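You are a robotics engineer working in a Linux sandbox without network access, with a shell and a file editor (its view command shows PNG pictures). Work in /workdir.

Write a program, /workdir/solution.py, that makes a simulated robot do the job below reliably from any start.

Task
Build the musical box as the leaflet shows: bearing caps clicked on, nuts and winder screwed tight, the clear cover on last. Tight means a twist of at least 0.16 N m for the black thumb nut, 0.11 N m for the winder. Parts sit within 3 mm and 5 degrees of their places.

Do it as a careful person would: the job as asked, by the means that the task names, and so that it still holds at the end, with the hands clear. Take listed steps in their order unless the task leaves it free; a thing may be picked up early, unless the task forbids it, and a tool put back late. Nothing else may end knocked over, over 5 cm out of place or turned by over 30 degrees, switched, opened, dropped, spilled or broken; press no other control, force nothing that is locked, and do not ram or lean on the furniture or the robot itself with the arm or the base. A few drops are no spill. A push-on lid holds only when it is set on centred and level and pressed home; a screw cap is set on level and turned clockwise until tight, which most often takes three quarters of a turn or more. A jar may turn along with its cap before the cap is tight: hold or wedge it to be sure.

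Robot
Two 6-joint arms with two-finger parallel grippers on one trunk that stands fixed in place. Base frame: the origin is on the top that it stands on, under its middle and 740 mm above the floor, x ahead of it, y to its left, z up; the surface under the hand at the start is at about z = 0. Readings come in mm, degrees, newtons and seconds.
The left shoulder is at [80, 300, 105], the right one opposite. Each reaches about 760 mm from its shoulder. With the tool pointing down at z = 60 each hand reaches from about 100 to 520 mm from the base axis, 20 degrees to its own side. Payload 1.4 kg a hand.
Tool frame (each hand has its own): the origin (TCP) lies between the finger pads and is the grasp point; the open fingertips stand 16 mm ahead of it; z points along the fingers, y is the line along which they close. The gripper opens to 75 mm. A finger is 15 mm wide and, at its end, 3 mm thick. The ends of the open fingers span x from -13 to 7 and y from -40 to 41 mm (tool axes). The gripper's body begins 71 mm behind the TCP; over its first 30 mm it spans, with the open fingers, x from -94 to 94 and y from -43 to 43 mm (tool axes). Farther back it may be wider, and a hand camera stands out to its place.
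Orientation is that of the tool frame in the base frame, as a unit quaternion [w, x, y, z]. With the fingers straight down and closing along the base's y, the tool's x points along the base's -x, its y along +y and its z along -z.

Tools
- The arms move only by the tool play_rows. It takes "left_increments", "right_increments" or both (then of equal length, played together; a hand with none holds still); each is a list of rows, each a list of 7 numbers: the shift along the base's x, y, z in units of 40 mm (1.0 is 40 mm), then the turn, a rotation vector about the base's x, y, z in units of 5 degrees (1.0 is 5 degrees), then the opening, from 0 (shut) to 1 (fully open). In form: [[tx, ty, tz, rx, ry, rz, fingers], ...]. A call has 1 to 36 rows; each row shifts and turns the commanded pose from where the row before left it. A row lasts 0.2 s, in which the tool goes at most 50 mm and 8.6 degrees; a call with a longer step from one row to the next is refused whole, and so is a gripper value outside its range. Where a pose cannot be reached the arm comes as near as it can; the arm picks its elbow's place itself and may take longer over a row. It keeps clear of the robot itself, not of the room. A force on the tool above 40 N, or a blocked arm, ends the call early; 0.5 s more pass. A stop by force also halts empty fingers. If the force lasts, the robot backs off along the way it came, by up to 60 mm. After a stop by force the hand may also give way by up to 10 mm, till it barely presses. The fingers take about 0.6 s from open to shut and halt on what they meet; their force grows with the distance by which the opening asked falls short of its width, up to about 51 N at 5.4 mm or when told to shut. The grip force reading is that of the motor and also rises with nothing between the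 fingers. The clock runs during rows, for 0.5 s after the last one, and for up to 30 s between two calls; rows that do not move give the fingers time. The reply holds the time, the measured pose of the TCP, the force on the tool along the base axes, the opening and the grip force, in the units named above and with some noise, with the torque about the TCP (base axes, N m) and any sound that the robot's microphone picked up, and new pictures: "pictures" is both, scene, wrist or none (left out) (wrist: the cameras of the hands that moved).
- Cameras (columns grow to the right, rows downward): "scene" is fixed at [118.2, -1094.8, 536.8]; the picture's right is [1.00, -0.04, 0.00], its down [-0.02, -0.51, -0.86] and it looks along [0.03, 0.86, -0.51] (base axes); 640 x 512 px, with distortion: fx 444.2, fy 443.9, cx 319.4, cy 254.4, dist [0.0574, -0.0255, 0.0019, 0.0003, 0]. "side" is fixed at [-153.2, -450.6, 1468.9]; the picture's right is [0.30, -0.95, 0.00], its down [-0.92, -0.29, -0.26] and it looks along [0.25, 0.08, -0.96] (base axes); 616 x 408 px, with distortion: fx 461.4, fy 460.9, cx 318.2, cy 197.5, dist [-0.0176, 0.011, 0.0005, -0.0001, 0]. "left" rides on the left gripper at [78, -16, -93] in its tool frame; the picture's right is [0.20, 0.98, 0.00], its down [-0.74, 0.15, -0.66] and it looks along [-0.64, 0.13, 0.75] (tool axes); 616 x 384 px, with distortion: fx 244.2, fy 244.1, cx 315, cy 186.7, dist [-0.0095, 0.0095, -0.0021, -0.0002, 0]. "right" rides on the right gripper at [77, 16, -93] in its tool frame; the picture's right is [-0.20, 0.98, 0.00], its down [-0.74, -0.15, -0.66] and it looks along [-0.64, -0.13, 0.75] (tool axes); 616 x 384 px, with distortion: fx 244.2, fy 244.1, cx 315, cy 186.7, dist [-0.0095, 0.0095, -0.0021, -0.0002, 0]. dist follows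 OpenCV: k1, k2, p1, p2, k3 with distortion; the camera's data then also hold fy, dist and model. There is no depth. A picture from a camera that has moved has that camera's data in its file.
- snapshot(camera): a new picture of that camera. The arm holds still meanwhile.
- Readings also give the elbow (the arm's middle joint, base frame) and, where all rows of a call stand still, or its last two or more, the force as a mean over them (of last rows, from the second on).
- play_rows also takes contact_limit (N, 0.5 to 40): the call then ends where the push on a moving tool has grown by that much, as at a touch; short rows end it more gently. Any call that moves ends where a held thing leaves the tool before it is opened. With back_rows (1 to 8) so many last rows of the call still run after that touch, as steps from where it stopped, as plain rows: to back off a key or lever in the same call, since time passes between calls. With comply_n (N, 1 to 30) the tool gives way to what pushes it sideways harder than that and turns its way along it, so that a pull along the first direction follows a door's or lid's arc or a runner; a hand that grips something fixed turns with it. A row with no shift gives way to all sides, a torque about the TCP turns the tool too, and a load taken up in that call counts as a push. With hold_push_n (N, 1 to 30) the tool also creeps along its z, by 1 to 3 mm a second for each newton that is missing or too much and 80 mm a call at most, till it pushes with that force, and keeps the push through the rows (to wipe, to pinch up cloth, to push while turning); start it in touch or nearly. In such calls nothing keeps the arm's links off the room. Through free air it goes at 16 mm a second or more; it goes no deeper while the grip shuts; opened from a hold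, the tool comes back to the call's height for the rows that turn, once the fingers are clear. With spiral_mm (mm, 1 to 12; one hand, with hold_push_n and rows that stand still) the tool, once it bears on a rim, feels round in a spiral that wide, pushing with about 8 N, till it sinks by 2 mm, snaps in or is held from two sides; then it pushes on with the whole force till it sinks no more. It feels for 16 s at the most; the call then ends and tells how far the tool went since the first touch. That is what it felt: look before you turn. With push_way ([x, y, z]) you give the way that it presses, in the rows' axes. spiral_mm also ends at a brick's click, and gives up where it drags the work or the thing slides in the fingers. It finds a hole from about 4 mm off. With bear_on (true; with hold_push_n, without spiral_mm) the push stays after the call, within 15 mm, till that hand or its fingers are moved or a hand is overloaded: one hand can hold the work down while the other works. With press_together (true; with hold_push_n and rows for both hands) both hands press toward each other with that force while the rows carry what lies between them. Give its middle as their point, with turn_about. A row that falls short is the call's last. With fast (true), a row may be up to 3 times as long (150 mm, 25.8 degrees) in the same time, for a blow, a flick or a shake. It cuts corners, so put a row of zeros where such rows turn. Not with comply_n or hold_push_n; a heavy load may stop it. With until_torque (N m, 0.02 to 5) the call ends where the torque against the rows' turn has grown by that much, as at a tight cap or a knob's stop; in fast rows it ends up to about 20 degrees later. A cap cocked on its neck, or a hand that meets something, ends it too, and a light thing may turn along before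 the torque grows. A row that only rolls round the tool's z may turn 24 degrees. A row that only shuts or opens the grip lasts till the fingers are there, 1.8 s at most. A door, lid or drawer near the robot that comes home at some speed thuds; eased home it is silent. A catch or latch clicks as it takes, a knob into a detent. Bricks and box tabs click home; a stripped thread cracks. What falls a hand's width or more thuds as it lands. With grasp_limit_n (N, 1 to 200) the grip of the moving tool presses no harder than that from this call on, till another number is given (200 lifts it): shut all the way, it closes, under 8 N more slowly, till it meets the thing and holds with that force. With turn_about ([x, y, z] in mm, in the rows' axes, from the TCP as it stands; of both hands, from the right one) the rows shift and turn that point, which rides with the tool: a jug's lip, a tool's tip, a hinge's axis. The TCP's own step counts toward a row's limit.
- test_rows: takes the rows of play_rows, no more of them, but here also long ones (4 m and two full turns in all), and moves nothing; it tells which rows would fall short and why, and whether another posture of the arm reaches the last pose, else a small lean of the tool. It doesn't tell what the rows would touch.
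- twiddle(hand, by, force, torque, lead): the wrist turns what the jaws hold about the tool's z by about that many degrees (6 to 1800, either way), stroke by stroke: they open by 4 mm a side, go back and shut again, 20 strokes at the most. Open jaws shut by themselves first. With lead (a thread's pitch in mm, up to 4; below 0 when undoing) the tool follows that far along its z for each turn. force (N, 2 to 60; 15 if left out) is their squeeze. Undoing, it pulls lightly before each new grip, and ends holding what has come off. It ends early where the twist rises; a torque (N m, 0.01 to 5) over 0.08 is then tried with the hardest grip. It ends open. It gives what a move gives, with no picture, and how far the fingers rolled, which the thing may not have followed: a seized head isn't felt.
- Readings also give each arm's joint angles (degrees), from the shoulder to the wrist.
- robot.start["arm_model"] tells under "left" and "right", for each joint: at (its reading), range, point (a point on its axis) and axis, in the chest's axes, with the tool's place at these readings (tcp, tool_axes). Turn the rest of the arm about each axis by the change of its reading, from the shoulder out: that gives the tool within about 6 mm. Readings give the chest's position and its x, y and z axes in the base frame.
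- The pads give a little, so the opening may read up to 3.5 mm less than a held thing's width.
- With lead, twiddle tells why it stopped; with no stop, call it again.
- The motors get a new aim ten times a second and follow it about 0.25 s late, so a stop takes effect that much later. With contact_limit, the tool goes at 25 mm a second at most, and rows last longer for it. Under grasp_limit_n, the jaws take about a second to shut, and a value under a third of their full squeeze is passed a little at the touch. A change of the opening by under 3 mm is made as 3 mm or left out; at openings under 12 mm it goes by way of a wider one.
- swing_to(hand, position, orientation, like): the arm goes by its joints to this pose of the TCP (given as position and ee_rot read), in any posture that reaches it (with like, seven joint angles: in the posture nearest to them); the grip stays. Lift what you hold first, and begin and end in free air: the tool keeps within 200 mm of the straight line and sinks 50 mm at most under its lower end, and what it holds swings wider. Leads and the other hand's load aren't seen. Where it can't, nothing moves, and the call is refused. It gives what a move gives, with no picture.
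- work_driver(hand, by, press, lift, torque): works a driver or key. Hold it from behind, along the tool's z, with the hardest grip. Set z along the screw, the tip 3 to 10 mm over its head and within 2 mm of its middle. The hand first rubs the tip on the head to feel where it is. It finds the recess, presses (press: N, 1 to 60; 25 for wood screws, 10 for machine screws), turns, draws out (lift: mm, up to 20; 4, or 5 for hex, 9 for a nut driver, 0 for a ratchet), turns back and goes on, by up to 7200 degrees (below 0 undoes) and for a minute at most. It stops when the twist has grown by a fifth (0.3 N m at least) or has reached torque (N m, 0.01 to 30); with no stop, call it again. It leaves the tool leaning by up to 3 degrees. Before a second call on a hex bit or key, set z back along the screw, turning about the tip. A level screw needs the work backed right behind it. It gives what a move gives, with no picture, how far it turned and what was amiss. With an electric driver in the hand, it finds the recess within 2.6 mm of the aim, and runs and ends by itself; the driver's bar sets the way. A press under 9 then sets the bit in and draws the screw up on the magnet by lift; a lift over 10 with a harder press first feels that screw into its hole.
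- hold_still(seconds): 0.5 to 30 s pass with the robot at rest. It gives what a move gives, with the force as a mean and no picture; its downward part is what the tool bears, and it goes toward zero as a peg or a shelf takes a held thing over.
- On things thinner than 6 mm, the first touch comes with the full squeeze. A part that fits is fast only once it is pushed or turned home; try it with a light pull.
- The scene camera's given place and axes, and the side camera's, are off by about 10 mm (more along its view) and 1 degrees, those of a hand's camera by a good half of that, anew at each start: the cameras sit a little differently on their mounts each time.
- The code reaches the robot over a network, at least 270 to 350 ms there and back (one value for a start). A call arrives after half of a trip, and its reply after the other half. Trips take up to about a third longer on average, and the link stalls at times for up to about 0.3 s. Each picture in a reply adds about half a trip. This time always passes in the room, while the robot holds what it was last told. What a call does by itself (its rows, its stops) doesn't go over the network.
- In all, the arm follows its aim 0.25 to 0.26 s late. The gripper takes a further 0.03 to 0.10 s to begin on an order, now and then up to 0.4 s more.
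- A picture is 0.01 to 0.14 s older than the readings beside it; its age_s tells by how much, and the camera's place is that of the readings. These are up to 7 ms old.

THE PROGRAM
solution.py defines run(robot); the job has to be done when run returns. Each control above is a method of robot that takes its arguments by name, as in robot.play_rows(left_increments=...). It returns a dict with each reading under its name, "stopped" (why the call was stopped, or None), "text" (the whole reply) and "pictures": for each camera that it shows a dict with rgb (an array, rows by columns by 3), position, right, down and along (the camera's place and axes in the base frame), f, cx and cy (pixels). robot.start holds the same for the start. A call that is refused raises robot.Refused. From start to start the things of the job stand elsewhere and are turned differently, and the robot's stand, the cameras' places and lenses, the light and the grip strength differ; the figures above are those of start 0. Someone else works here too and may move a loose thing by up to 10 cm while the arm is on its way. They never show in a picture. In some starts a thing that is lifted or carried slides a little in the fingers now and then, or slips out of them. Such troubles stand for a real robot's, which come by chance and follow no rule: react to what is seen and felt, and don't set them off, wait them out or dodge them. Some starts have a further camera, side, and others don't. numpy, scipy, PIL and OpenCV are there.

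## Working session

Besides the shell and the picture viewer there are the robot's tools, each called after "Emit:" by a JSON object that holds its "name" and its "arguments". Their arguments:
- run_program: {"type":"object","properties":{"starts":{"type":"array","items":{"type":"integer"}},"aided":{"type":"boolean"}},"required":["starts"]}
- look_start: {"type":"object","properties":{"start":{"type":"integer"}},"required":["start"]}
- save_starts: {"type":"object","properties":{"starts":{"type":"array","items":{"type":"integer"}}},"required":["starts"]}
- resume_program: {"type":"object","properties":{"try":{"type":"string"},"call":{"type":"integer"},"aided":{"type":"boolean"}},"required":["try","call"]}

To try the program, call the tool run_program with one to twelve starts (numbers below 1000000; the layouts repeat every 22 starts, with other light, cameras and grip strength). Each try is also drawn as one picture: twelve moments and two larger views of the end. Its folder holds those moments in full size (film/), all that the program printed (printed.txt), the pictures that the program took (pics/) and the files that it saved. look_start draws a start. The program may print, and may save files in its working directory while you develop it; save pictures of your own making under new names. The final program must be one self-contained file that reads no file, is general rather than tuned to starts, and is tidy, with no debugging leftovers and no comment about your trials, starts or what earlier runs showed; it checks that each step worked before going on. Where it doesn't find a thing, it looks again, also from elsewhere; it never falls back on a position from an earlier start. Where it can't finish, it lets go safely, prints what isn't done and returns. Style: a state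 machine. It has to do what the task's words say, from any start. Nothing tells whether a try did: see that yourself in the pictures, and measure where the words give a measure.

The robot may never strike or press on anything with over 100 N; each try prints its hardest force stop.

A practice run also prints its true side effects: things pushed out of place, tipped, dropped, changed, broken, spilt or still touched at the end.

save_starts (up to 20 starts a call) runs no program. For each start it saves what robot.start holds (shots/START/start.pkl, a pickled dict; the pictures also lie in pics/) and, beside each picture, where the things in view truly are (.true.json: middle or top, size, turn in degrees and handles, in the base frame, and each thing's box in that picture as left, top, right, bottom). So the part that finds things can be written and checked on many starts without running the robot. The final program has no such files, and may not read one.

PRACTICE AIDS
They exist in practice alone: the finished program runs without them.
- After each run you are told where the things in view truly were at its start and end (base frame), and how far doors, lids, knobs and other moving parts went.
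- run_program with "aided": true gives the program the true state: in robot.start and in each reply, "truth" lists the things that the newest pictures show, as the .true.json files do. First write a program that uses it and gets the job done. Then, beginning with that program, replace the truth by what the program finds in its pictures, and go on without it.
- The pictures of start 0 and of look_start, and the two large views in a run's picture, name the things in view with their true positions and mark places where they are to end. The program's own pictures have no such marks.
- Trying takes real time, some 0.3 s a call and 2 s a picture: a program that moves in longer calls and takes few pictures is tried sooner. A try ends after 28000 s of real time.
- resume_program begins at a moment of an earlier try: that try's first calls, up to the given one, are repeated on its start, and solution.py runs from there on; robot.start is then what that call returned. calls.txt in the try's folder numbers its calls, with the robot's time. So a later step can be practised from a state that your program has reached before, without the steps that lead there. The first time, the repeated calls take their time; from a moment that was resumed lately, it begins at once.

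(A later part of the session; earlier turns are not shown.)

```bash
cd /workdir && cat src/g_plan.py
```

```text
# ---------------------------------------------------------------- keeping clear of things

HOVER = 30.0
HAND_CORNERS = np.vstack([PALM.corners, CAMERA.corners])
SILHOUETTE = np.pad(np.vstack([FINGER_END, FINGER_ROOT, HAND_CORNERS]), ((0, 0), (0, 1)), constant_values=1)
POLE = Shape([("", rod(56, 0, 45)), ("", rod(43, 45, 75)), ("", np.vstack([rod(22, 75, 76, 15), rod(22, 699, 700, -229)]))], step=10)
PILLAR = Shape([("", rod(54, 0, 70)), ("", slab(38, 101, 0, 20))], step=10)
NEIGHBOURS = Shape([("", box(-95, 260, 200, 520, 0, 75))], step=10)


def polar(azimuth, reach, height, pitch=4.0):
    """The posture with the tool that far from the arm's column; azimuths count towards the other arm."""
    return joints_for(pose(facing(azimuth, pitch), (*(COLUMN[:2] + reach * about(2, azimuth)[:2, 0]), height)), 1)


TUCKED, PARKED = polar(0, 210, 175), polar(-55, 200, 170)


def separation(shape, T, other, place, least=30.0):
    """About how far two placed shapes are apart, up to least; negative if they overlap."""
    if np.linalg.norm(apply(T, shape.centre) - apply(place, other.centre)) < shape.radius + other.radius + least:
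        for a, b, relative in ((shape, other, inv(place) @ T), (other, shape, inv(T) @ place)):
            points, margin = apply(relative, a.probes), max(least, 0)
            points = points[((points > b.bounds[0] - margin) & (points < b.bounds[1] + margin)).all(1)]
            if len(points):
                least = min(least, float(b.distance(points).min()))
    return least


class Bulk:
    """The room that an arm takes up with its tool at T: solids for the hand and its load, balls for the links."""

    RADII = np.array([46, 40, 34, 34, 38] + [45] * 6 + [29] * 7 + [38], float)
    WRIST, UPPER_ARM = slice(0, 5), slice(11, 19)

    def __init__(self, arm, T, gap, load=None, q=None):
        self.arm, self.T = arm, T
        self.solids = [(*solid, margin) for solid, margin in zip(hand_at(T, gap), (0, 0, 2, 2))]
        if load is not None:
            self.solids.append((load.shape, T @ load.T, 0))
        frames = links(joints_for(T, arm.side) if q is None else q, arm.side)
        shoulder, elbow, bend, wrist = (frame[:3, 3] for frame in frames[1:5])
        self.centres = np.array([apply(frames[6], (-44, 0, -115)), wrist, *apply(frames[4], [(-55, 0, 0), (55, 0, 0)]), (wrist + bend) / 2,
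                                 *np.linspace(bend, elbow, 6), *np.linspace(elbow, shoulder, 9)[1:-1], apply(frames[0], (13, 0, 0))])

    def height(self):
        return min(lowest(T, shape.corners)[2] for shape, T, _ in self.solids)

    def from_shape(self, shape, place, least):
        if lowest(-place, shape.corners)[2] < least + 3 - (self.centres[:11, 2] - self.RADII[:11]).min():
            least = min(least, float((shape.distance(apply(inv(place), self.centres[:11])) - self.RADII[:11]).min()) - 3)
        for solid, T, margin in self.solids:
            least = separation(solid, T, shape, place, least + margin) - margin
        return least

    def from_balls(self, centres, radii, links_):
        least = (np.linalg.norm(self.centres[links_, None] - centres, axis=2) - self.RADII[links_, None] - radii).min()
        return min(least, *[(shape.distance(apply(inv(T), centres)) - radii).min() for shape, T, _ in self.solids])

    def clearance(self, obstacles, other=None, least=25.0):
        """The room that is left to the obstacles, to the arm's own upper part and to the other arm, up to least."""
        least = min(least, self.from_balls(self.centres[self.UPPER_ARM], self.RADII[self.UPPER_ARM], self.WRIST))
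        if other is not None:
            least = min(least, self.from_balls(other.centres, self.RADII, slice(None)) - 5)
            obstacles = obstacles + [(shape, T) for shape, T, _ in other.solids]
        for shape, place in obstacles:
            least = self.from_shape(shape, place, least)
        return least


def joint_distance(a, b):
    return np.abs((b - a) * (1, 1, 1, 0.6, 0.6, 0.3)).max()


class Room:
    """What the arms have to keep clear of, and ways around it.

    mishaps are tool poses at which something went wrong; margin is the room that open fingers must have."""

    def __init__(self, belief, arms, table):
        self.belief, self.arms, self.table, self.mishaps, self.margin = belief, arms, table, [], 1.0
        self.trunk = [(POLE, np.eye(4))] + [(PILLAR, arm.foot) for arm in arms]
        self.fixtures = list(self.trunk)

    def other(self, arm):
        return self.arms[self.arms[0] is arm]

    def obstacles(self, but=None):
        return self.fixtures + [(body.shape, self.belief.where(body)) for body in self.belief.placed(but) if body.holder is None]

    def distance(self, points, but=None):
        """How far each of some points is from the table and all that is known to be on it; negative inside."""
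        least = np.array(points[:, 2])
        for shape, T in self.obstacles(but):
            own = apply(inv(T), points)
            near = np.nonzero(((own > shape.bounds[0] - least[:, None]) & (own < shape.bounds[1] + least[:, None])).all(1))[0]
            for index in np.array_split(near, 1 + len(near) // 4000):
                least[index] = np.minimum(least[index], shape.distance(own[index]))
        return least

    def ground(self, points, but=None):
        """How high the things reach that lie under each of some points; 0 over bare table."""
        drops = [shape.depths(apply(inv(T), points), -T[2:3, :3], glass=True).min(1) for shape, T in self.obstacles(but)]
        return np.maximum(0, points[:, 2] - np.min(drops, 0))

    def mishaps_at(self, arm, T):
        return sum(who is arm and max(np.divide(apart(T, there), (20, 14))) < 1 for who, there in self.mishaps)

    def freedom(self, arm, tools):
        return leeway(self.belief.rough_readings(arm, tools))

    def bulk(self, arm, q):
        return Bulk(arm, self.belief.tool(arm, q), max(arm.gap, arm.opening), arm.load, q)

    @staticmethod
    def parked(arm):
        return Bulk(arm, arm.reading_at(PARKED), FULL_GAP)

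    def near_body(self, arm, readings):
        """Whether the hand comes so near the robot itself that only the robot can tell if it may."""
        return any(Bulk(arm, T, arm.gap).clearance(self.trunk, least=32) < 32 for T in readings)

    def may_reach(self, arm, T):
        """Whether the robot lets the tool come down to T."""
        low, high = (self.belief.rough_readings(arm, raised(T, height)) for height in (-3, HOVER))
        if min(leeway(low), leeway(high)) < 0 or not self.near_body(arm, [T]):
            return True
        answer = arm.rehearse(arm.readings_through([np.r_[high[0], TUCKED[1:]], high]) + [arm.reading_at(low)])
        return "last pose" not in answer or "other arm" in answer and not self.other(arm).at(PARKED)

    def way(self, arm, goal):
        """Postures that lead to the goal (joint readings) in free air."""
        obstacles, other = self.obstacles(), self.bulk(self.other(arm), self.other(arm).joints)

        def room_at(q):
            bulk = self.bulk(arm, q)
            return min(bulk.height() - 20, bulk.clearance(obstacles, other))

        def detours(q):
            reach = max(200.0, np.linalg.norm(arm.reading_at(q)[:2, 3] - arm.foot[:2, 3]))
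            up = [q - (0, math.degrees(height / reach), 0, 0, 0, 0) for height in (40, 100)]
            tucked = np.r_[q[0], TUCKED[1:5], q[5]]
            return [[], up[:1], up[1:], [tucked], [up[0], tucked]]

        def length(corners):
            return sum(joint_distance(a, b) + 3 for a, b in zip(corners, corners[1:]))

        def ease(a, b):
            """1 if there is plenty of room all the way from a to b, below 0 if there is too little."""
            key = (*a, *b)
            if key not in legs:
                legs[key] = 1.0 if leeway(b) > 0.5 else -1.0
                for q in np.linspace(a, b, 3 + int(joint_distance(a, b) / 2.5)):
                    if legs[key] >= 0:
                        needed, wanted = (min(most, *[room - less + rise * joint_distance(q, end) for end, room in ends])
                                          for most, less, rise in ((5, 5, 0.4), (18, 1, 1)))
                        legs[key] = min(legs[key], (room_at(q) - needed) / (wanted - needed))
            return legs[key]

        legs, ends = {}, [(q, room_at(q)) for q in (arm.joints, goal)]
        outs, backs, random = detours(arm.joints), detours(goal), np.random.default_rng(0)
        ways = sorted(([arm.joints, *out, *back[::-1], goal] for out in outs for back in backs), key=length)
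        for _ in range(40):
            via = polar((arm.joints[0] + goal[0]) / 2 + random.uniform(-40, 40), random.uniform(200, 340), random.uniform(150, 260), 20)
            ways.append([arm.joints, *outs[random.integers(3)], np.r_[via[:5], random.uniform(-100, 100)], *backs[random.integers(3)], goal])
        rated = []
        for corners in ways:
            rated.append(1.0)
            for a, b in zip(corners, corners[1:]):
                rated[-1] = min(rated[-1], ease(a, b)) if rated[-1] >= 0 else rated[-1]
            if rated[-1] >= max([0, *rated[:-1]]):
                readings = arm.readings_through(corners[1:])
                if self.near_body(arm, readings) and "would meet" in arm.rehearse(readings):
                    rated[-1] = -1
            if max(rated) >= (1 if len(rated) < 25 else 0.7):
                break
        if max(rated) < 0:
            raise Setback("no free way for the arm")
        return ways[int(np.argmax(rated))][1:]

    def viewpoint(self, arm, point, place, roll=0.0, earlier=(), body=None):
        """A free pose of the tool that has a point of some body at a place (x, z) before it, in plain sight of its camera; or None.

        The wrist's roll should be near the given one, and the line of sight unlike those from some earlier eyes."""
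        (x, z), aims = place, np.array([pose(facing(yaw, pitch), point) for yaw in range(0, 360, 10) for pitch in (5, 15, 25, 35)])
        places = [(x, 0, z), (x, 0, 0.7 * z), (x, 0, 1.4 * z), (x - 0.4 * z, 0.55 * z + 40, 0.8 * z), (x - 0.4 * z, -0.55 * z - 40, 0.8 * z)]
        tools = np.vstack([aims @ shift(*np.negative(place)) for place in places])
        q, eyes = self.belief.rough_readings(arm, tools), (tools @ arm.mount)[:, :3, 3]
        costs = np.abs(q[:, 5] - roll) / 20 + 15 * (1 + tools[:, 2, 2]) + np.repeat((0, 4, 4, 7, 7), len(aims))
        costs[leeway(q) < 8] = np.inf
        for eye in earlier:
            costs += 14 * np.exp(-np.square(unit(eyes - point) - unit(eye - point)).sum(1) / 0.25)
        obstacles, around, best = self.obstacles(), point + slab(6, 6, 3, 9), (np.inf, None)
        for i in np.argsort(costs)[:300]:
            if (costs[i] < best[0] and not self.near_body(arm, [tools[i]])
                    and Bulk(arm, tools[i], FULL_GAP, arm.load).clearance(obstacles, self.parked(self.other(arm))) > 12):
                hidden = np.any([shape.hides(apply(inv(T), around), apply(inv(T), eyes[i]), 0) for shape, T in self.obstacles(body)], 0).mean()
                best = min(best, (costs[i] + 8 * hidden + 8 * self.mishaps_at(arm, tools[i]), tools[i]), key=lambda option: option[0])
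        return best[1]

    def stroke(self, body, axis):
        """The arm and grip that can roll farthest round a part on an upright axis, and between which yaws."""
        obstacles, best = self.obstacles(body), (0, None)
        for grip in (grip for grip in KINDS[body.name].grips if grip.fitting):
            tools = np.array([axis @ turn(2, yaw) @ grip.tool for yaw in range(0, 360, 5)])
            for arm in self.arms:
                free = np.minimum(self.freedom(arm, tools), self.freedom(arm, raised(tools, HOVER)) + 4) > 8
                if free.sum() - 8 * grip.cost > best[0]:
                    free = [ok and Bulk(arm, T, grip.opening).clearance(obstacles, least=3) > 2 for ok, T in zip(free, tools)] * 2
                    count, first = max((free[i:].index(False), i) for i in range(len(tools)))
                    if count - 8 * grip.cost > best[0]:
                        best = (count - 8 * grip.cost, (arm, grip, 5 * first, 5 * (first + count - 1)))
        if best[1] is None:
            raise Setback("no hand can turn it")
        return best[1]


# ---------------------------------------------------------------- routes: which hand takes a part how, and where it sets it down

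LEG_COST, MIDDLE, STAND_OFF, MOST_SLANT = 12.0, (190, -40), 45.0, 0.55
PINCH_LEANS = [(0, 0), (15, 0), (30, 0), (44, 0), (40, 6), (-15, 0), (-28, 0), (-28, -6), (-35, -3), (-35, -7), (-39, -7)]


class Leg:
    """One pick and put: the part, turned by twin, is taken with the grip, let go at release and comes to lie at rest."""

    def __init__(self, arm, grip, twin, last=False, release=None, rest=None):
        self.arm, self.grip, self.twin, self.last, self.release, self.rest = arm, grip, twin, last, release, rest


class Holds:
    """What it costs each arm to hold a part at each of some poses, with each grip, in each of the part's twin turns.

    What the hand would run into is only worked out for those holds that come into question."""

    def __init__(self, room, obstacles, twins, grips, poses, hovers, gaps):
        self.room, self.obstacles, self.gaps, self.checked = room, obstacles, gaps, set()
        self.parked = [room.parked(arm) for arm in room.arms]
        self.tools = np.array(poses)[:, None, None] @ (np.array(twins) @ np.array([grip.tool for grip in grips])[:, None])
        self.costs = np.full((2, *self.tools.shape[:3]), np.inf)
        usable = (self.tools[..., 2, 2] < -0.4) & (np.abs(self.tools[..., 2, 1]) < MOST_SLANT)
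        usable[usable] = (self.tools[usable][:, 2] @ SILHOUETTE.T).min(1) > -0.6
        low, high = self.tools[usable], self.tools[usable]
        high[:, 2, 3] += np.broadcast_to(np.reshape(hovers, (-1, 1, 1)), usable.shape)[usable]
        for arm, costs in zip(room.arms, self.costs):
            q = room.belief.rough_readings(arm, low)
            free, behind_pole = np.minimum(leeway(q), room.freedom(arm, high) + 2), np.maximum(0, q[:, 0] - 95)
            costs[usable] = np.where(free > 6, 30 / np.maximum(free, 1) + 6 * (1 + low[:, 2, 2]) + behind_pole / 4, np.inf)

    def confirm(self, a, m, g, least):
        """Looks closely at the cheapest twin turns of a hold. Tells if its cost stands."""
        arm, costs = self.room.arms[a], self.costs[a, m, g]
        before = costs.min()
        while costs.min() < np.inf and (a, m, g, int(np.argmin(costs))) not in self.checked:
            s = int(np.argmin(costs))
            self.checked.add((a, m, g, s))
            T = self.tools[m, g, s]
            bulk = Bulk(arm, T, self.gaps[g])
            room = bulk.clearance(self.obstacles, self.parked[1 - a], least + 4) if bulk.height() > -0.6 else -99
            costs[s] += np.inf if room < least else 1.5 * (least + 4 - room) + 8 * self.room.mishaps_at(arm, T)
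        return costs.min() < before + 0.3

    def allowed(self, a, m, g):
        """Tells if the robot itself allows the cheapest twin turn of a hold."""
        s = np.argmin(self.costs[a, m, g])
        if not self.room.may_reach(self.room.arms[a], self.tools[m, g, s]):
            self.costs[a, m, g, s] = np.inf
        return self.costs[a, m, g, s] < np.inf

    def cheapest(self, least):
        """Arm, pose, grip and twin turn of each hold that has some least room, the cheapest first."""
        while self.costs.min() < np.inf:
            a, m, g, s = np.unravel_index(np.argmin(self.costs), self.costs.shape)
            if self.confirm(a, m, g, least) and np.argmin(self.costs[a, m, g]) == s and self.allowed(a, m, g):
                yield self.room.arms[a], m, g, s
                self.costs[a, m, g, s] = np.inf


def picks(room, body, twins, grips):
    """The free ways to take a body where it lies, the cheapest first."""
    if grips:
        take = Holds(room, room.obstacles(body), twins, grips, [room.belief.where(body)], HOVER, [grip.opening for grip in grips])
        take.costs += np.array([grip.cost for grip in grips])[:, None]
        yield from (Leg(arm, grips[g], twins[s]) for arm, _, g, s in take.cheapest(room.margin))


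def pinches(room, body):
    """The grips with which two fingers get at a body as it lies, whichever way up and in whatever tight spot."""
    kind, own, lines, grips = KINDS[body.name], [(body.shape, body.T)], set(), []
    near = [other for other in room.obstacles(body) if separation(*own[0], *other, 60) < 60]

    def clear(T, gap, things, least):
        return all(separation(*finger, *thing, least) >= least for finger in hand_at(T, gap)[:3] for thing in things)

    def best_pinch(T, point, width):
        """The deepest grip on a point that the fingers have room for, at T or a little farther out."""
        out, floor = way_out(T), np.clip(point[2] - 2.5, 0.3, 1.5)
        for lift, finger_room in itertools.product((0, 2.5, 5), (FINGER_ROOM, FINGER_ROOM / 2)):
            opening = min(FULL_GAP, width + 2 * finger_room)
            rise = max(lift, max(floor - lowest(T, fingertips(opening))[2], 2 - lowest(T, HAND_CORNERS)[2]) / out[2])
            way = [shift(*(rise + back) * out) @ T for back in (0, 7, 14)]
            if (FINGER_SHAPES[1].distance([apply(inv(way[0]), point) + Y])[0] < 0 and clear(way[0], width + 2, own, 0)
                    and all(clear(there, opening, own, 1.5) and clear(there, opening, near, room.margin) for there in way)):
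                cost = 0.7 * np.linalg.norm(apply(way[0], PAD) - point) + FINGER_ROOM - finger_room + 8 * abs(T[2, 1]) + angle_between(T[:3, 2], -out) / 20
                return [Grip(inv(body.T) @ way[0], width, cost, False, opening - 2 * FINGER_ROOM)]
        return []

    for (middle, direction, width), twin, sign in itertools.product(kind.pinches, kind.twins, (1, -1)):
        point, y = apply(body.T @ twin, middle), sign * (body.T @ twin)[:3, :3] @ direction
        line = tuple(np.rint(np.r_[twin @ (*middle, 1), 50 * sign * twin[:3, :3] @ direction]))
        if abs(y[2]) < MOST_SLANT and line not in lines:
            lines.add(line)
            down = unit(y * y[2] - Z)
            for pitch, aside in PINCH_LEANS:
                T = pose(np.c_[np.cross(y, down), y, down], point) @ shift(aside) @ turn(1, -pitch) @ shift(*-PAD)
                grips += best_pinch(T, point, width)
    return grips


def leaning(shape, rest, lean):
    T = turn(0, lean) @ rest
    return raised(T, -lowest(T, shape.corners)[2]) if lean else rest


def relays(room, body, rests):
    """Poses at which a body may be let go on free table, each with the pose in which it comes to lie."""
    table, found = room.table, []
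    free = table.room(room.obstacles(body))
    spots = table.points[(free.flat > 16) & (table.points[:, 0] > 80)]
    yaws = [0] if len(KINDS[body.name].twins) == len(ROUND) and abs(rests[0][0][2, 2]) > 0.99 else range(0, 360, 20)
    corners = apply(rests[0][0], body.shape.corners)
    footprint = np.linspace(corners.min(0), corners.max(0), 6)
    footprint = np.array([(x, y, 0) for x in footprint[:, 0] for y in footprint[:, 1]])
    margins = np.array([table.at(free, spots[:, None] + footprint @ about(2, yaw).T).min(1) for yaw in yaws]).T
    costs = np.linalg.norm(spots[:, :2] - MIDDLE, axis=1) - 4 * np.minimum(margins.max(1), 40)
    costs[margins.max(1) < 10] = np.inf
    for _ in range(16):
        if costs.min(initial=np.inf) < np.inf:
            i = np.argmin(costs)
            costs[np.linalg.norm(spots - spots[i], axis=1) < 50] = np.inf
            found += [(flat(*spots[i, :2], 2.5, yaw) @ leaning(body.shape, rest, lean), flat(*spots[i], yaw) @ rest)
                      for rest, leans in rests for lean in leans for yaw, margin in zip(yaws, margins[i]) if margin > 10]
    return found


def way_down(room, body):
    """The leg that puts a held body on free table: the right way up if it can, else as it would lie, else as it hangs."""
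    arm, kind = body.holder, KINDS[body.name]
    held = Grip(inv(body.T), arm.grasp.width)
    hanging = raised(pose(DOWN), -lowest(pose(DOWN), np.vstack([apply(body.T, body.shape.corners), FINGER_END]))[2]) @ body.T
    for lie in (*kind.lies, hanging):
        stations = relays(room, body, [(lie, [0])])
        if stations:
            put = Holds(room, room.obstacles(body), kind.twins, [held], [release for release, _ in stations], HOVER, [held.width + 11])
            put.costs[1 - room.arms.index(arm)] = np.inf
            for _, m, _, s in put.cheapest(3):
                return Leg(arm, held, np.eye(4), False, *(T @ kind.twins[s] for T in stations[m]))
    raise Setback("there is no place to put it down")


class Route:
    """The cheapest chain of picks and puts that takes a part to its seat, by way of free spots on the table if need be.

    A hand may fail to reach both ends, or to turn the part as far as it has to be turned. odd are further grips for the first pick."""

    def __init__(self, room, body, step, odd=()):
        self.room, self.body, self.step, self.kind, self.odd = room, body, step, KINDS[body.name], odd
        self.obstacles, self.here = room.obstacles(body), len(step.seats)
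        seats = [room.belief.base.T @ seat for seat in step.seats]
        self.stations = [(raised(seat, step.drop), seat) for seat in seats] + [(body.T, body.T)]
        self.legs = self.solve(2 * LEG_COST)
        if not self.legs:
            self.stations += relays(room, body, self.kind.rests)
            self.legs = self.solve(1e6)

    def solve(self, most):
        """Legs that cost no more than most, if there are any."""
        here, arms, twins, count, holder = self.here, self.room.arms, self.kind.twins, len(self.stations), self.body.holder
        usual, releases, rests = len(self.kind.grips), *zip(*self.stations)
        grips = [*self.kind.grips, *self.odd, *([Grip(inv(self.body.T), holder.grasp.width, 0, holder.grasp.fitting)] if holder else [])]
        hovers = np.where(np.arange(count) < here, self.step.over - self.step.drop, HOVER)
        put = Holds(self.room, self.obstacles, twins, grips, releases, hovers, [grip.width + 5 for grip in grips])
        take = Holds(self.room, self.obstacles, twins, grips, rests, HOVER, [grip.opening for grip in grips])
        take.costs += np.array([grip.cost for grip in grips])[:, None] + LEG_COST
        take.costs[:, here + 1:, usual:] = take.costs[:, here, usual:, 1:] = np.inf
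        put.costs += np.array([angle_between(a[2, :3], b[2, :3]) / 5 for a, b in self.stations])[:, None, None]
        put.costs[:, :here, [not grip.fitting for grip in grips]] = put.costs[:, here] = np.inf
        for _ in range(600):
            takes, puts = take.costs.min(3), put.costs.min(3)
            to_go = np.where(np.arange(count) < here, 0, np.inf)
            for _ in range(4):
                holding = (puts + to_go[:, None]).min(1)
                to_go[here:] = (takes + holding[:, None]).min((0, 2))[here:]
            hold = (arms.index(holder), len(grips) - 1) if holder else None
            if (holding[hold] + LEG_COST if hold else to_go[here]) > most:
                break
            m, sound, legs, used = here, True, [], []
            while m >= here and len(legs) < 5:
                a, g = hold or np.unravel_index(np.argmin(takes[:, m] + holding), holding.shape)
                end = int(np.argmin(puts[a, :, g] + to_go))
                sound &= (bool(hold) or take.confirm(a, m, g, self.room.margin)) & put.confirm(a, end, g, self.room.margin + (-1 if end < here else 3))
                legs.append(Leg(arms[a], grips[g], twins[np.argmin(take.costs[a, m, g])], end < here,
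                                *(T @ twins[np.argmin(put.costs[a, end, g])] for T in self.stations[end])))
                used += [(put, a, end, g)] + ([] if hold else [(take, a, m, g)])
                m, hold = end, None
            if sound and all(holds.allowed(*index) for holds, *index in used):
                return legs
        return []


def meeting(room, giver, body, held):
    """The leg with which the other hand takes a part over from the giver, who has it in some odd grip; or None.

    The part is passed at the leg's release."""
    taker, kind, random = room.other(giver), KINDS[body.name], np.random.default_rng(0)
    tools = np.tile(np.eye(4), (6000, 1, 1))
    angles = random.uniform((-20, -100, -180), (130, 0, 180), (len(tools), 3)) * (taker.side, 1, 1)
    tools[:, :3, :3] = Rotation.from_euler("ZYZ", angles, degrees=True).as_matrix() @ DOWN
    tools[:, :3, 3] = random.uniform((180, -90, 130), (340, 90, 260), (len(tools), 3))
    free = np.minimum(room.freedom(taker, tools), room.freedom(taker, tools @ shift(z=-STAND_OFF)))
    tools, free, options, obstacles = tools[free > 12], free[free > 12], [], room.obstacles(body)
    giving = hand_at(held.tool, held.width) + hand_at(held.tool, held.width + 7)[:2]
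    for grip, twin in itertools.product(kind.grips, kind.twins):
        taking = (solid for gap in (grip.width, grip.opening) for back in (0, 12) for solid in hand_at(twin @ grip.tool @ shift(z=-back), gap))
        if all(separation(*a, *b, 1.5) >= 1.5 for a, b in itertools.product(taking, giving)):
            given = tools @ inv(twin @ grip.tool) @ held.tool
            both = np.minimum(free, np.minimum(room.freedom(giver, given), room.freedom(giver, given @ shift(z=-STAND_OFF))))
            costs = 60 / np.maximum(both, 1) + 3 * (tools @ taker.mount)[:, 2, 2] + tools[:, 2, 3] / 80 + grip.cost + 4 * (not grip.fitting)
            options += [(costs[i], tools[i], given[i], grip, twin) for i in np.argsort(costs)[:25] if both[i] > 12]
    for _, T, given, grip, twin in sorted(options, key=lambda option: option[0])[:300]:
        giving, taking = Bulk(giver, given, held.width + 7), Bulk(taker, T, grip.opening)
        if (min(giving.height(), taking.height()) > 50 and min(giving.clearance(obstacles), taking.clearance(obstacles)) > 20
                and taking.clearance([], giving) > -1 and not room.mishaps_at(taker, T) + room.mishaps_at(giver, given)):
            return Leg(taker, grip, twin, release=given @ inv(held.tool))
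    return None


def first_pick(room, body, step):
    """The leg, if any, with which a lying part is best picked up: on a route, else for the other hand, else to be laid elsewhere."""
    legs = Route(room, body, step).legs
    odd = [] if legs else list(itertools.islice(picks(room, body, HALF[:1], pinches(room, body)), 40))
    legs = legs or odd and Route(room, body, step, [leg.grip for leg in odd]).legs
    return next(itertools.chain(legs, (leg for leg in odd[:16] if meeting(room, leg.arm, body, leg.grip)), odd), None)
```

```bash
cd /workdir && cat src/j_hands.py
```

```text
# ---------------------------------------------------------------- handling

TOUCH, CLICK_FORCES, SNUG = 5.0, (14, 25, 37), 0.08


class Hands:
    """What the two arms can do with the parts. aim is the arm and the tool's pose of the latest attempt."""

    def __init__(self, belief, eyes, room):
        self.belief, self.eyes, self.room, self.aim, self.hindered = belief, eyes, room, None, False

    def move(self, arm, posture, **options):
        arm.follow(self.room.way(arm, posture), **options)

    def park(self, arm):
        if not arm.at(PARKED):
            self.move(arm, PARKED, rest=0)

    def travel(self, arm, T, alone=True):
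        """Takes the tool to T through free air. Returns the picture from there."""
        if alone:
            self.park(self.room.other(arm))
        posture = self.belief.reading_for(arm, T)
        if leeway(posture) < 1:
            raise Shortfall("the arm does not reach there")
        self.move(arm, posture, look=True)
        return self.eyes.look(arm)

    def look_at(self, point, place, body, earlier):
        """One more picture of a point of a body, from elsewhere than the earlier ones, if it can by the arm that is at work."""
        eyes = [self.belief.camera(picture)[:3, 3] for picture in earlier]
        for arm in sorted(self.room.arms, key=lambda arm: -np.abs(arm.joints - PARKED).max()):
            T = self.room.viewpoint(arm, point, place, 0, eyes, body)
            if T is not None:
                self.aim = (arm, T)
                return self.travel(arm, T)
        return None

    def creep(self, arm, T):
        """Takes the tool straight on to T, where nothing should be in the way. Returns the picture from there."""
        arm.glide(T, 5, contact_limit=TOUCH + 3, look=True)
        return self.eyes.look(arm)

    def lift(self, arm, height=HOVER):
        with contextlib.suppress(Shortfall):
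            arm.glide(raised(arm.tool, height), look=True)
        return self.eyes.look(arm)

    @staticmethod
    def align(arm, T, tolerance):
        """Works the joints' friction off, till the pads are in line with T."""
        for _ in range(3):
            if np.linalg.norm(apply(inv(T) @ arm.tool, PAD)[:2] - PAD[:2]) > tolerance:
                arm.probe(T, 5, contact_limit=3 * TOUCH)

    def close_on(self, arm, body, leg):
        """Shuts the fingers; they draw the body into their middle, and leave it its other offsets."""
        off = twist_of(inv(arm.tool) @ self.belief.where(body) @ leg.twin @ leg.grip.tool)
        arm.grip(0)
        if not arm.holds(leg.grip.width):
            raise Setback("the fingers did not close on it")
        self.belief.put(body, twist(off * (1, 0, 1, 0, 1, 0)) @ inv(leg.grip.tool), IN_HAND, arm)
        arm.load, arm.grasp = body, leg.grip

    @staticmethod
    def let_go(arm, by=7.0):
        arm.load = None
        arm.grip(arm.gap + by, rest=2)

    def take(self, body, leg):
        arm, eyes = leg.arm, self.eyes

        def at(height):
            T = body.T @ leg.twin @ leg.grip.tool
            return shift(*height * way_out(T)) @ T

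        self.aim, arm.opening = (arm, at(0)), leg.grip.opening
        picture = self.travel(arm, at(HOVER))
        self.belief.loosen(body, ON_TABLE)
        eyes.watch(picture, body)
        eyes.see_around(picture, apply(at(0), PAD), 70, body)
        if Bulk(arm, at(0), arm.opening).clearance(self.room.obstacles(body)) < self.room.margin - 1.5:
            raise Setback("there is no room for the fingers")
        tips = apply(at(0), fingertips(arm.opening))
        floor = tips[:, 2].min()
        above = min(HOVER - 8, apply(body.T, body.shape.corners)[:, 2].max() + 5 - floor)
        arm.glide(at(above), look=True)
        eyes.watch(eyes.look(arm), body)
        try:
            self.align(arm, at(above - 1), 1.2)
            if floor < 4.5 and not self.room.ground(tips, body).any():
                self.feel_table(arm, at(-floor - 7))
                eyes.watch(eyes.look(arm), body)
            if arm.probe(at(0), 5, contact_limit=TOUCH) and arm.tool[2, 3] > at(2.5)[2, 3]:
                raise Setback("the fingers met something on their way down")
            self.close_on(arm, body, leg)
        except Setback:
            self.belief.lose(body)
            raise
        eyes.see_load(self.lift(arm, HOVER if floor < 25 else 1.5 * HOVER), body)

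    def feel_table(self, arm, T):
        touched = arm.probe(T, 4, contact_limit=TOUCH, look=True)
        tip = lowest(arm.tool, fingertips(arm.gap))
        if touched and tip[2] > 5:
            raise Setback("the fingers met something on their way down")
        if touched:
            self.belief.feel(arm, tip, 0)

    def set_down(self, body, leg):
        """Puts the held body on the table. If it touches too early at two places running, it hangs lower than is believed."""
        arm, belief = body.holder, self.belief

        def at(height):
            return raised(leg.release @ inv(body.T), height)

        self.aim = (arm, at(0))
        if self.eyes.see_load(self.travel(arm, at(20)), body) and not self.hindered:
            arm.glide(at(4), 10)
        arm.probe(at(-8), 2, contact_limit=TOUCH - 1)
        off = belief.where(body)[:3, 3] - leg.release[:3, 3]
        self.hindered = off[2] > 3 and not self.hindered
        if self.hindered:
            raise Setback("something is in the way of putting it down")
        belief.put(body, shift(*off[:2]) @ leg.rest, ON_TABLE)
        self.let_go(arm, 11)
        self.eyes.watch(self.lift(arm), body)

    def hand_over(self, body, leg):
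        giver, taker, belief = body.holder, leg.arm, self.belief

        def at(back):
            return belief.where(body) @ leg.twin @ leg.grip.tool @ shift(z=-back)

        self.aim = (giver, leg.release @ inv(body.T))
        self.eyes.see_load(self.travel(*self.aim), body)
        taker.opening = leg.grip.opening
        picture = self.travel(taker, at(STAND_OFF), alone=False)
        held = body.T
        try:
            belief.loosen(body, variance(*[1.5] * 6))
            self.eyes.see_lying(picture, body)
            self.eyes.see_lying(self.creep(taker, at(18)), body)
            self.align(taker, at(16), 0.8)
            taker.glide(at(0), 4, contact_limit=TOUCH)
            self.close_on(taker, body, leg)
        except Setback:
            belief.put(body, held, IN_HAND, giver)
            taker.grip(leg.grip.opening)
            taker.glide(taker.tool @ shift(z=-STAND_OFF))
            raise
        self.let_go(giver)
        giver.glide(giver.tool @ shift(z=-STAND_OFF))
        self.park(giver)
        self.eyes.see_load(self.eyes.look(taker), body)

    def insert(self, body, step, leg):
        """Brings the held body down into its place and lets it go there."""
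        arm, belief, eyes = body.holder, self.belief, self.eyes
        seat = inv(belief.base.T) @ leg.rest

        def at(height, x=0.0, y=step.beside):
            return belief.base.T @ shift(x, y, height) @ seat @ inv(body.T)

        def off():
            return (inv(belief.base.T) @ belief.where(body) - seat)[:3, 3]

        def room_at(height):
            return Bulk(arm, at(height), arm.gap + 5).clearance(self.room.obstacles(), least=2)

        def check(picture):
            return np.array([eyes.see_load(picture, body), eyes.see_base(picture)])

        def sink(height):
            """Goes straight down. Tells if the part was caught before that height."""
            return arm.probe(raised(arm.tool, height - off()[2]), 2.5, contact_limit=TOUCH + 1) and off()[2] > max(height + 2.2, enough)

        self.aim, enough = (arm, at(step.drop)), step.drop + 2.6
        belief.loosen(belief.base, NUDGED)
        seen = check(self.travel(arm, at(step.over)))
        if room_at(step.drop) < self.room.margin - 2.5:
            raise Setback("the hand has no room there")
        self.align(arm, at(step.over - 1), 1.2)
        load_seen, base_seen = seen | check(self.creep(arm, at(step.entry + 5)))
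        if not load_seen:
            arm.grasp = Grip(arm.grasp.tool, arm.grasp.width, fitting=False)
        if not (load_seen and base_seen):
            raise Setback("the way into its place is not to be seen")
        bottom = next((height for height in np.arange(step.drop) if room_at(height) > 0.5), step.drop)
        bottom = bottom if bottom > 6 else -3
        inside = max(bottom, step.entry - 5)
        self.align(arm, at(step.entry + 3), 0.5)
        caught = arm.probe(at(inside), 2, contact_limit=TOUCH + 1) and off()[2] > inside + 2.2
        for x, width in ((1.5, 4), (-1.5, 4), (3, 6), (-3, 8)):
            if caught and step.clicks:
                arm.glide(at(step.entry + 3, x), 4)
                self.align(arm, at(step.entry + 2, x), 0.6)
            elif caught:
                arm.play(rest=2, hold_push_n=TOUCH + 1, spiral_mm=width, push_way=[0, 0, -1])
            caught = off()[2] > max(bottom, 0) + 1.5 and sink(bottom)
            if not caught:
                break
        if off()[2] > enough or np.linalg.norm(off()[:2]) > (2.6 if step.clicks else 5):
            raise Setback("it does not go in")
        if step.clicks:
            self.push_home(arm, step)
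            if not arm.clicks and not arm.probe(at(step.entry + 5), 2, contact_limit=2 * TOUCH):
                raise Setback("it does not click")
        elif step.beside:
            arm.probe(at(off()[2], y=-step.beside), 1, contact_limit=2 * TOUCH)
        belief.seat(body, raised(seat, off()[2]) if step.thread else seat)
        self.let_go(arm)

    @staticmethod
    def push_home(arm, step):
        """Pushes down, and harder and harder on a part that has yet to click."""
        for force in CLICK_FORCES if step.clicks else (2 * TOUCH,):
            if not (step.clicks and arm.clicks):
                arm.probe(raised(arm.tool, -step.drop - 8 - force / 2), 2, contact_limit=force)

    def press(self, body, step):
        """Presses a part that stands proud down with the fingertips."""
        leg = next(picks(self.room, body, KINDS[body.name].twins, KINDS[body.name].presses), None)
        if leg is None:
            raise Setback("no hand can press it down")
        arm = leg.arm

        def at(height):
            return raised(self.belief.where(body) @ leg.twin @ leg.grip.tool, height)

        self.aim, arm.opening, arm.clicks = (arm, at(0)), leg.grip.opening, 0
        self.eyes.see_base(self.travel(arm, at(HOVER)))
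        arm.glide(at(8))
        self.align(arm, at(7), 0.8)
        arm.probe(at(-3), 2, contact_limit=TOUCH)
        self.push_home(arm, step)
        return arm

    def screw(self, body, step):
        """Turns a part down its thread, stroke by stroke, till two slow strokes in a row meet its full twist."""
        belief, thread = self.belief, step.thread
        arm, grip, low, high = self.room.stroke(body, belief.base.T @ step.seat)
        height, yaw = body.seat[2, 3] - step.seat[2, 3], bearing(body.seat[:, 0])

        def at(turned, above):
            return raised(belief.base.T @ step.seat @ turn(2, turned) @ grip.tool, above)

        def swing(start, end, per_row, sinking):
            yaws = np.linspace(start, end, math.ceil(abs(end - start) / per_row + 1e-6) + 1)[1:]
            return [arm.reading_for(at(y, height - sinking * (0.5 + (start - y) / 360 * thread.pitch))) for y in yaws]

        yaw = high - (high - yaw) % thread.period
        self.aim, arm.opening = (arm, at(yaw, height)), grip.opening
        self.eyes.see_base(self.travel(arm, at(yaw, height + HOVER)))
        self.eyes.see_base(self.creep(arm, at(yaw, height + 13)))
        self.align(arm, at(yaw, height + 12), 0.8)
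        arm.glide(at(yaw, height), 5, contact_limit=TOUCH)
        arm.grip(0)
        origin, stops = None, 0
        for _ in range(30):
            if not arm.holds(grip.width):
                raise Setback("the fingers did not close on it")
            stroke = swing(yaw, max(low, yaw - 80), 2.5, True) if stops else swing(yaw, low, 7.5, True)
            stopped = arm.play(stroke, origin=origin, until_torque=thread.torque if stops else SNUG, then=grip.opening)
            reached = high + 20 - (high + 20 - bearing((inv(at(0, 0) @ inv(grip.tool)) @ arm.tool @ inv(grip.tool))[:, 0])) % 360
            height = max(-0.5, height - (yaw - reached) / 360 * thread.pitch)
            body.seat, stops = raised(step.seat @ turn(2, reached), height), stops + 1 if stopped else 0
            if stopped:
                arm.grip(grip.opening)
                if "torque" not in stopped:
                    raise Setback("the hand met something while turning it")
            if stops == 3:
                return arm
            yaw = high - (high - reached) % thread.period
            back = swing(reached, yaw, 22, False)
            if arm.play(back, 2, origin=None if stopped else stroke[-1], then=0, fast=True):
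                raise Setback("the hand met something while turning back")
            origin = back[-1]
        raise Setback("it does not get tight")

    def back_off(self, arm):
        """Gets an arm clear after a setback; it keeps its load, and lets go of anything else."""
        if arm.load is None and arm.opening == 0 and arm.gap > 1.5:
            self.let_go(arm, 12)
        heights = [height for height in (HOVER, HOVER / 2) if self.room.freedom(arm, raised(arm.tool, height)) > 2]
        if heights and (arm.tool[2, 3] < 125 or Bulk(arm, arm.tool, arm.gap, arm.load).clearance(self.room.obstacles()) < 15):
            with contextlib.suppress(Shortfall):
                arm.probe(raised(arm.tool, heights[0]), 8)
        elif arm.load is not None:
            arm.play()
```

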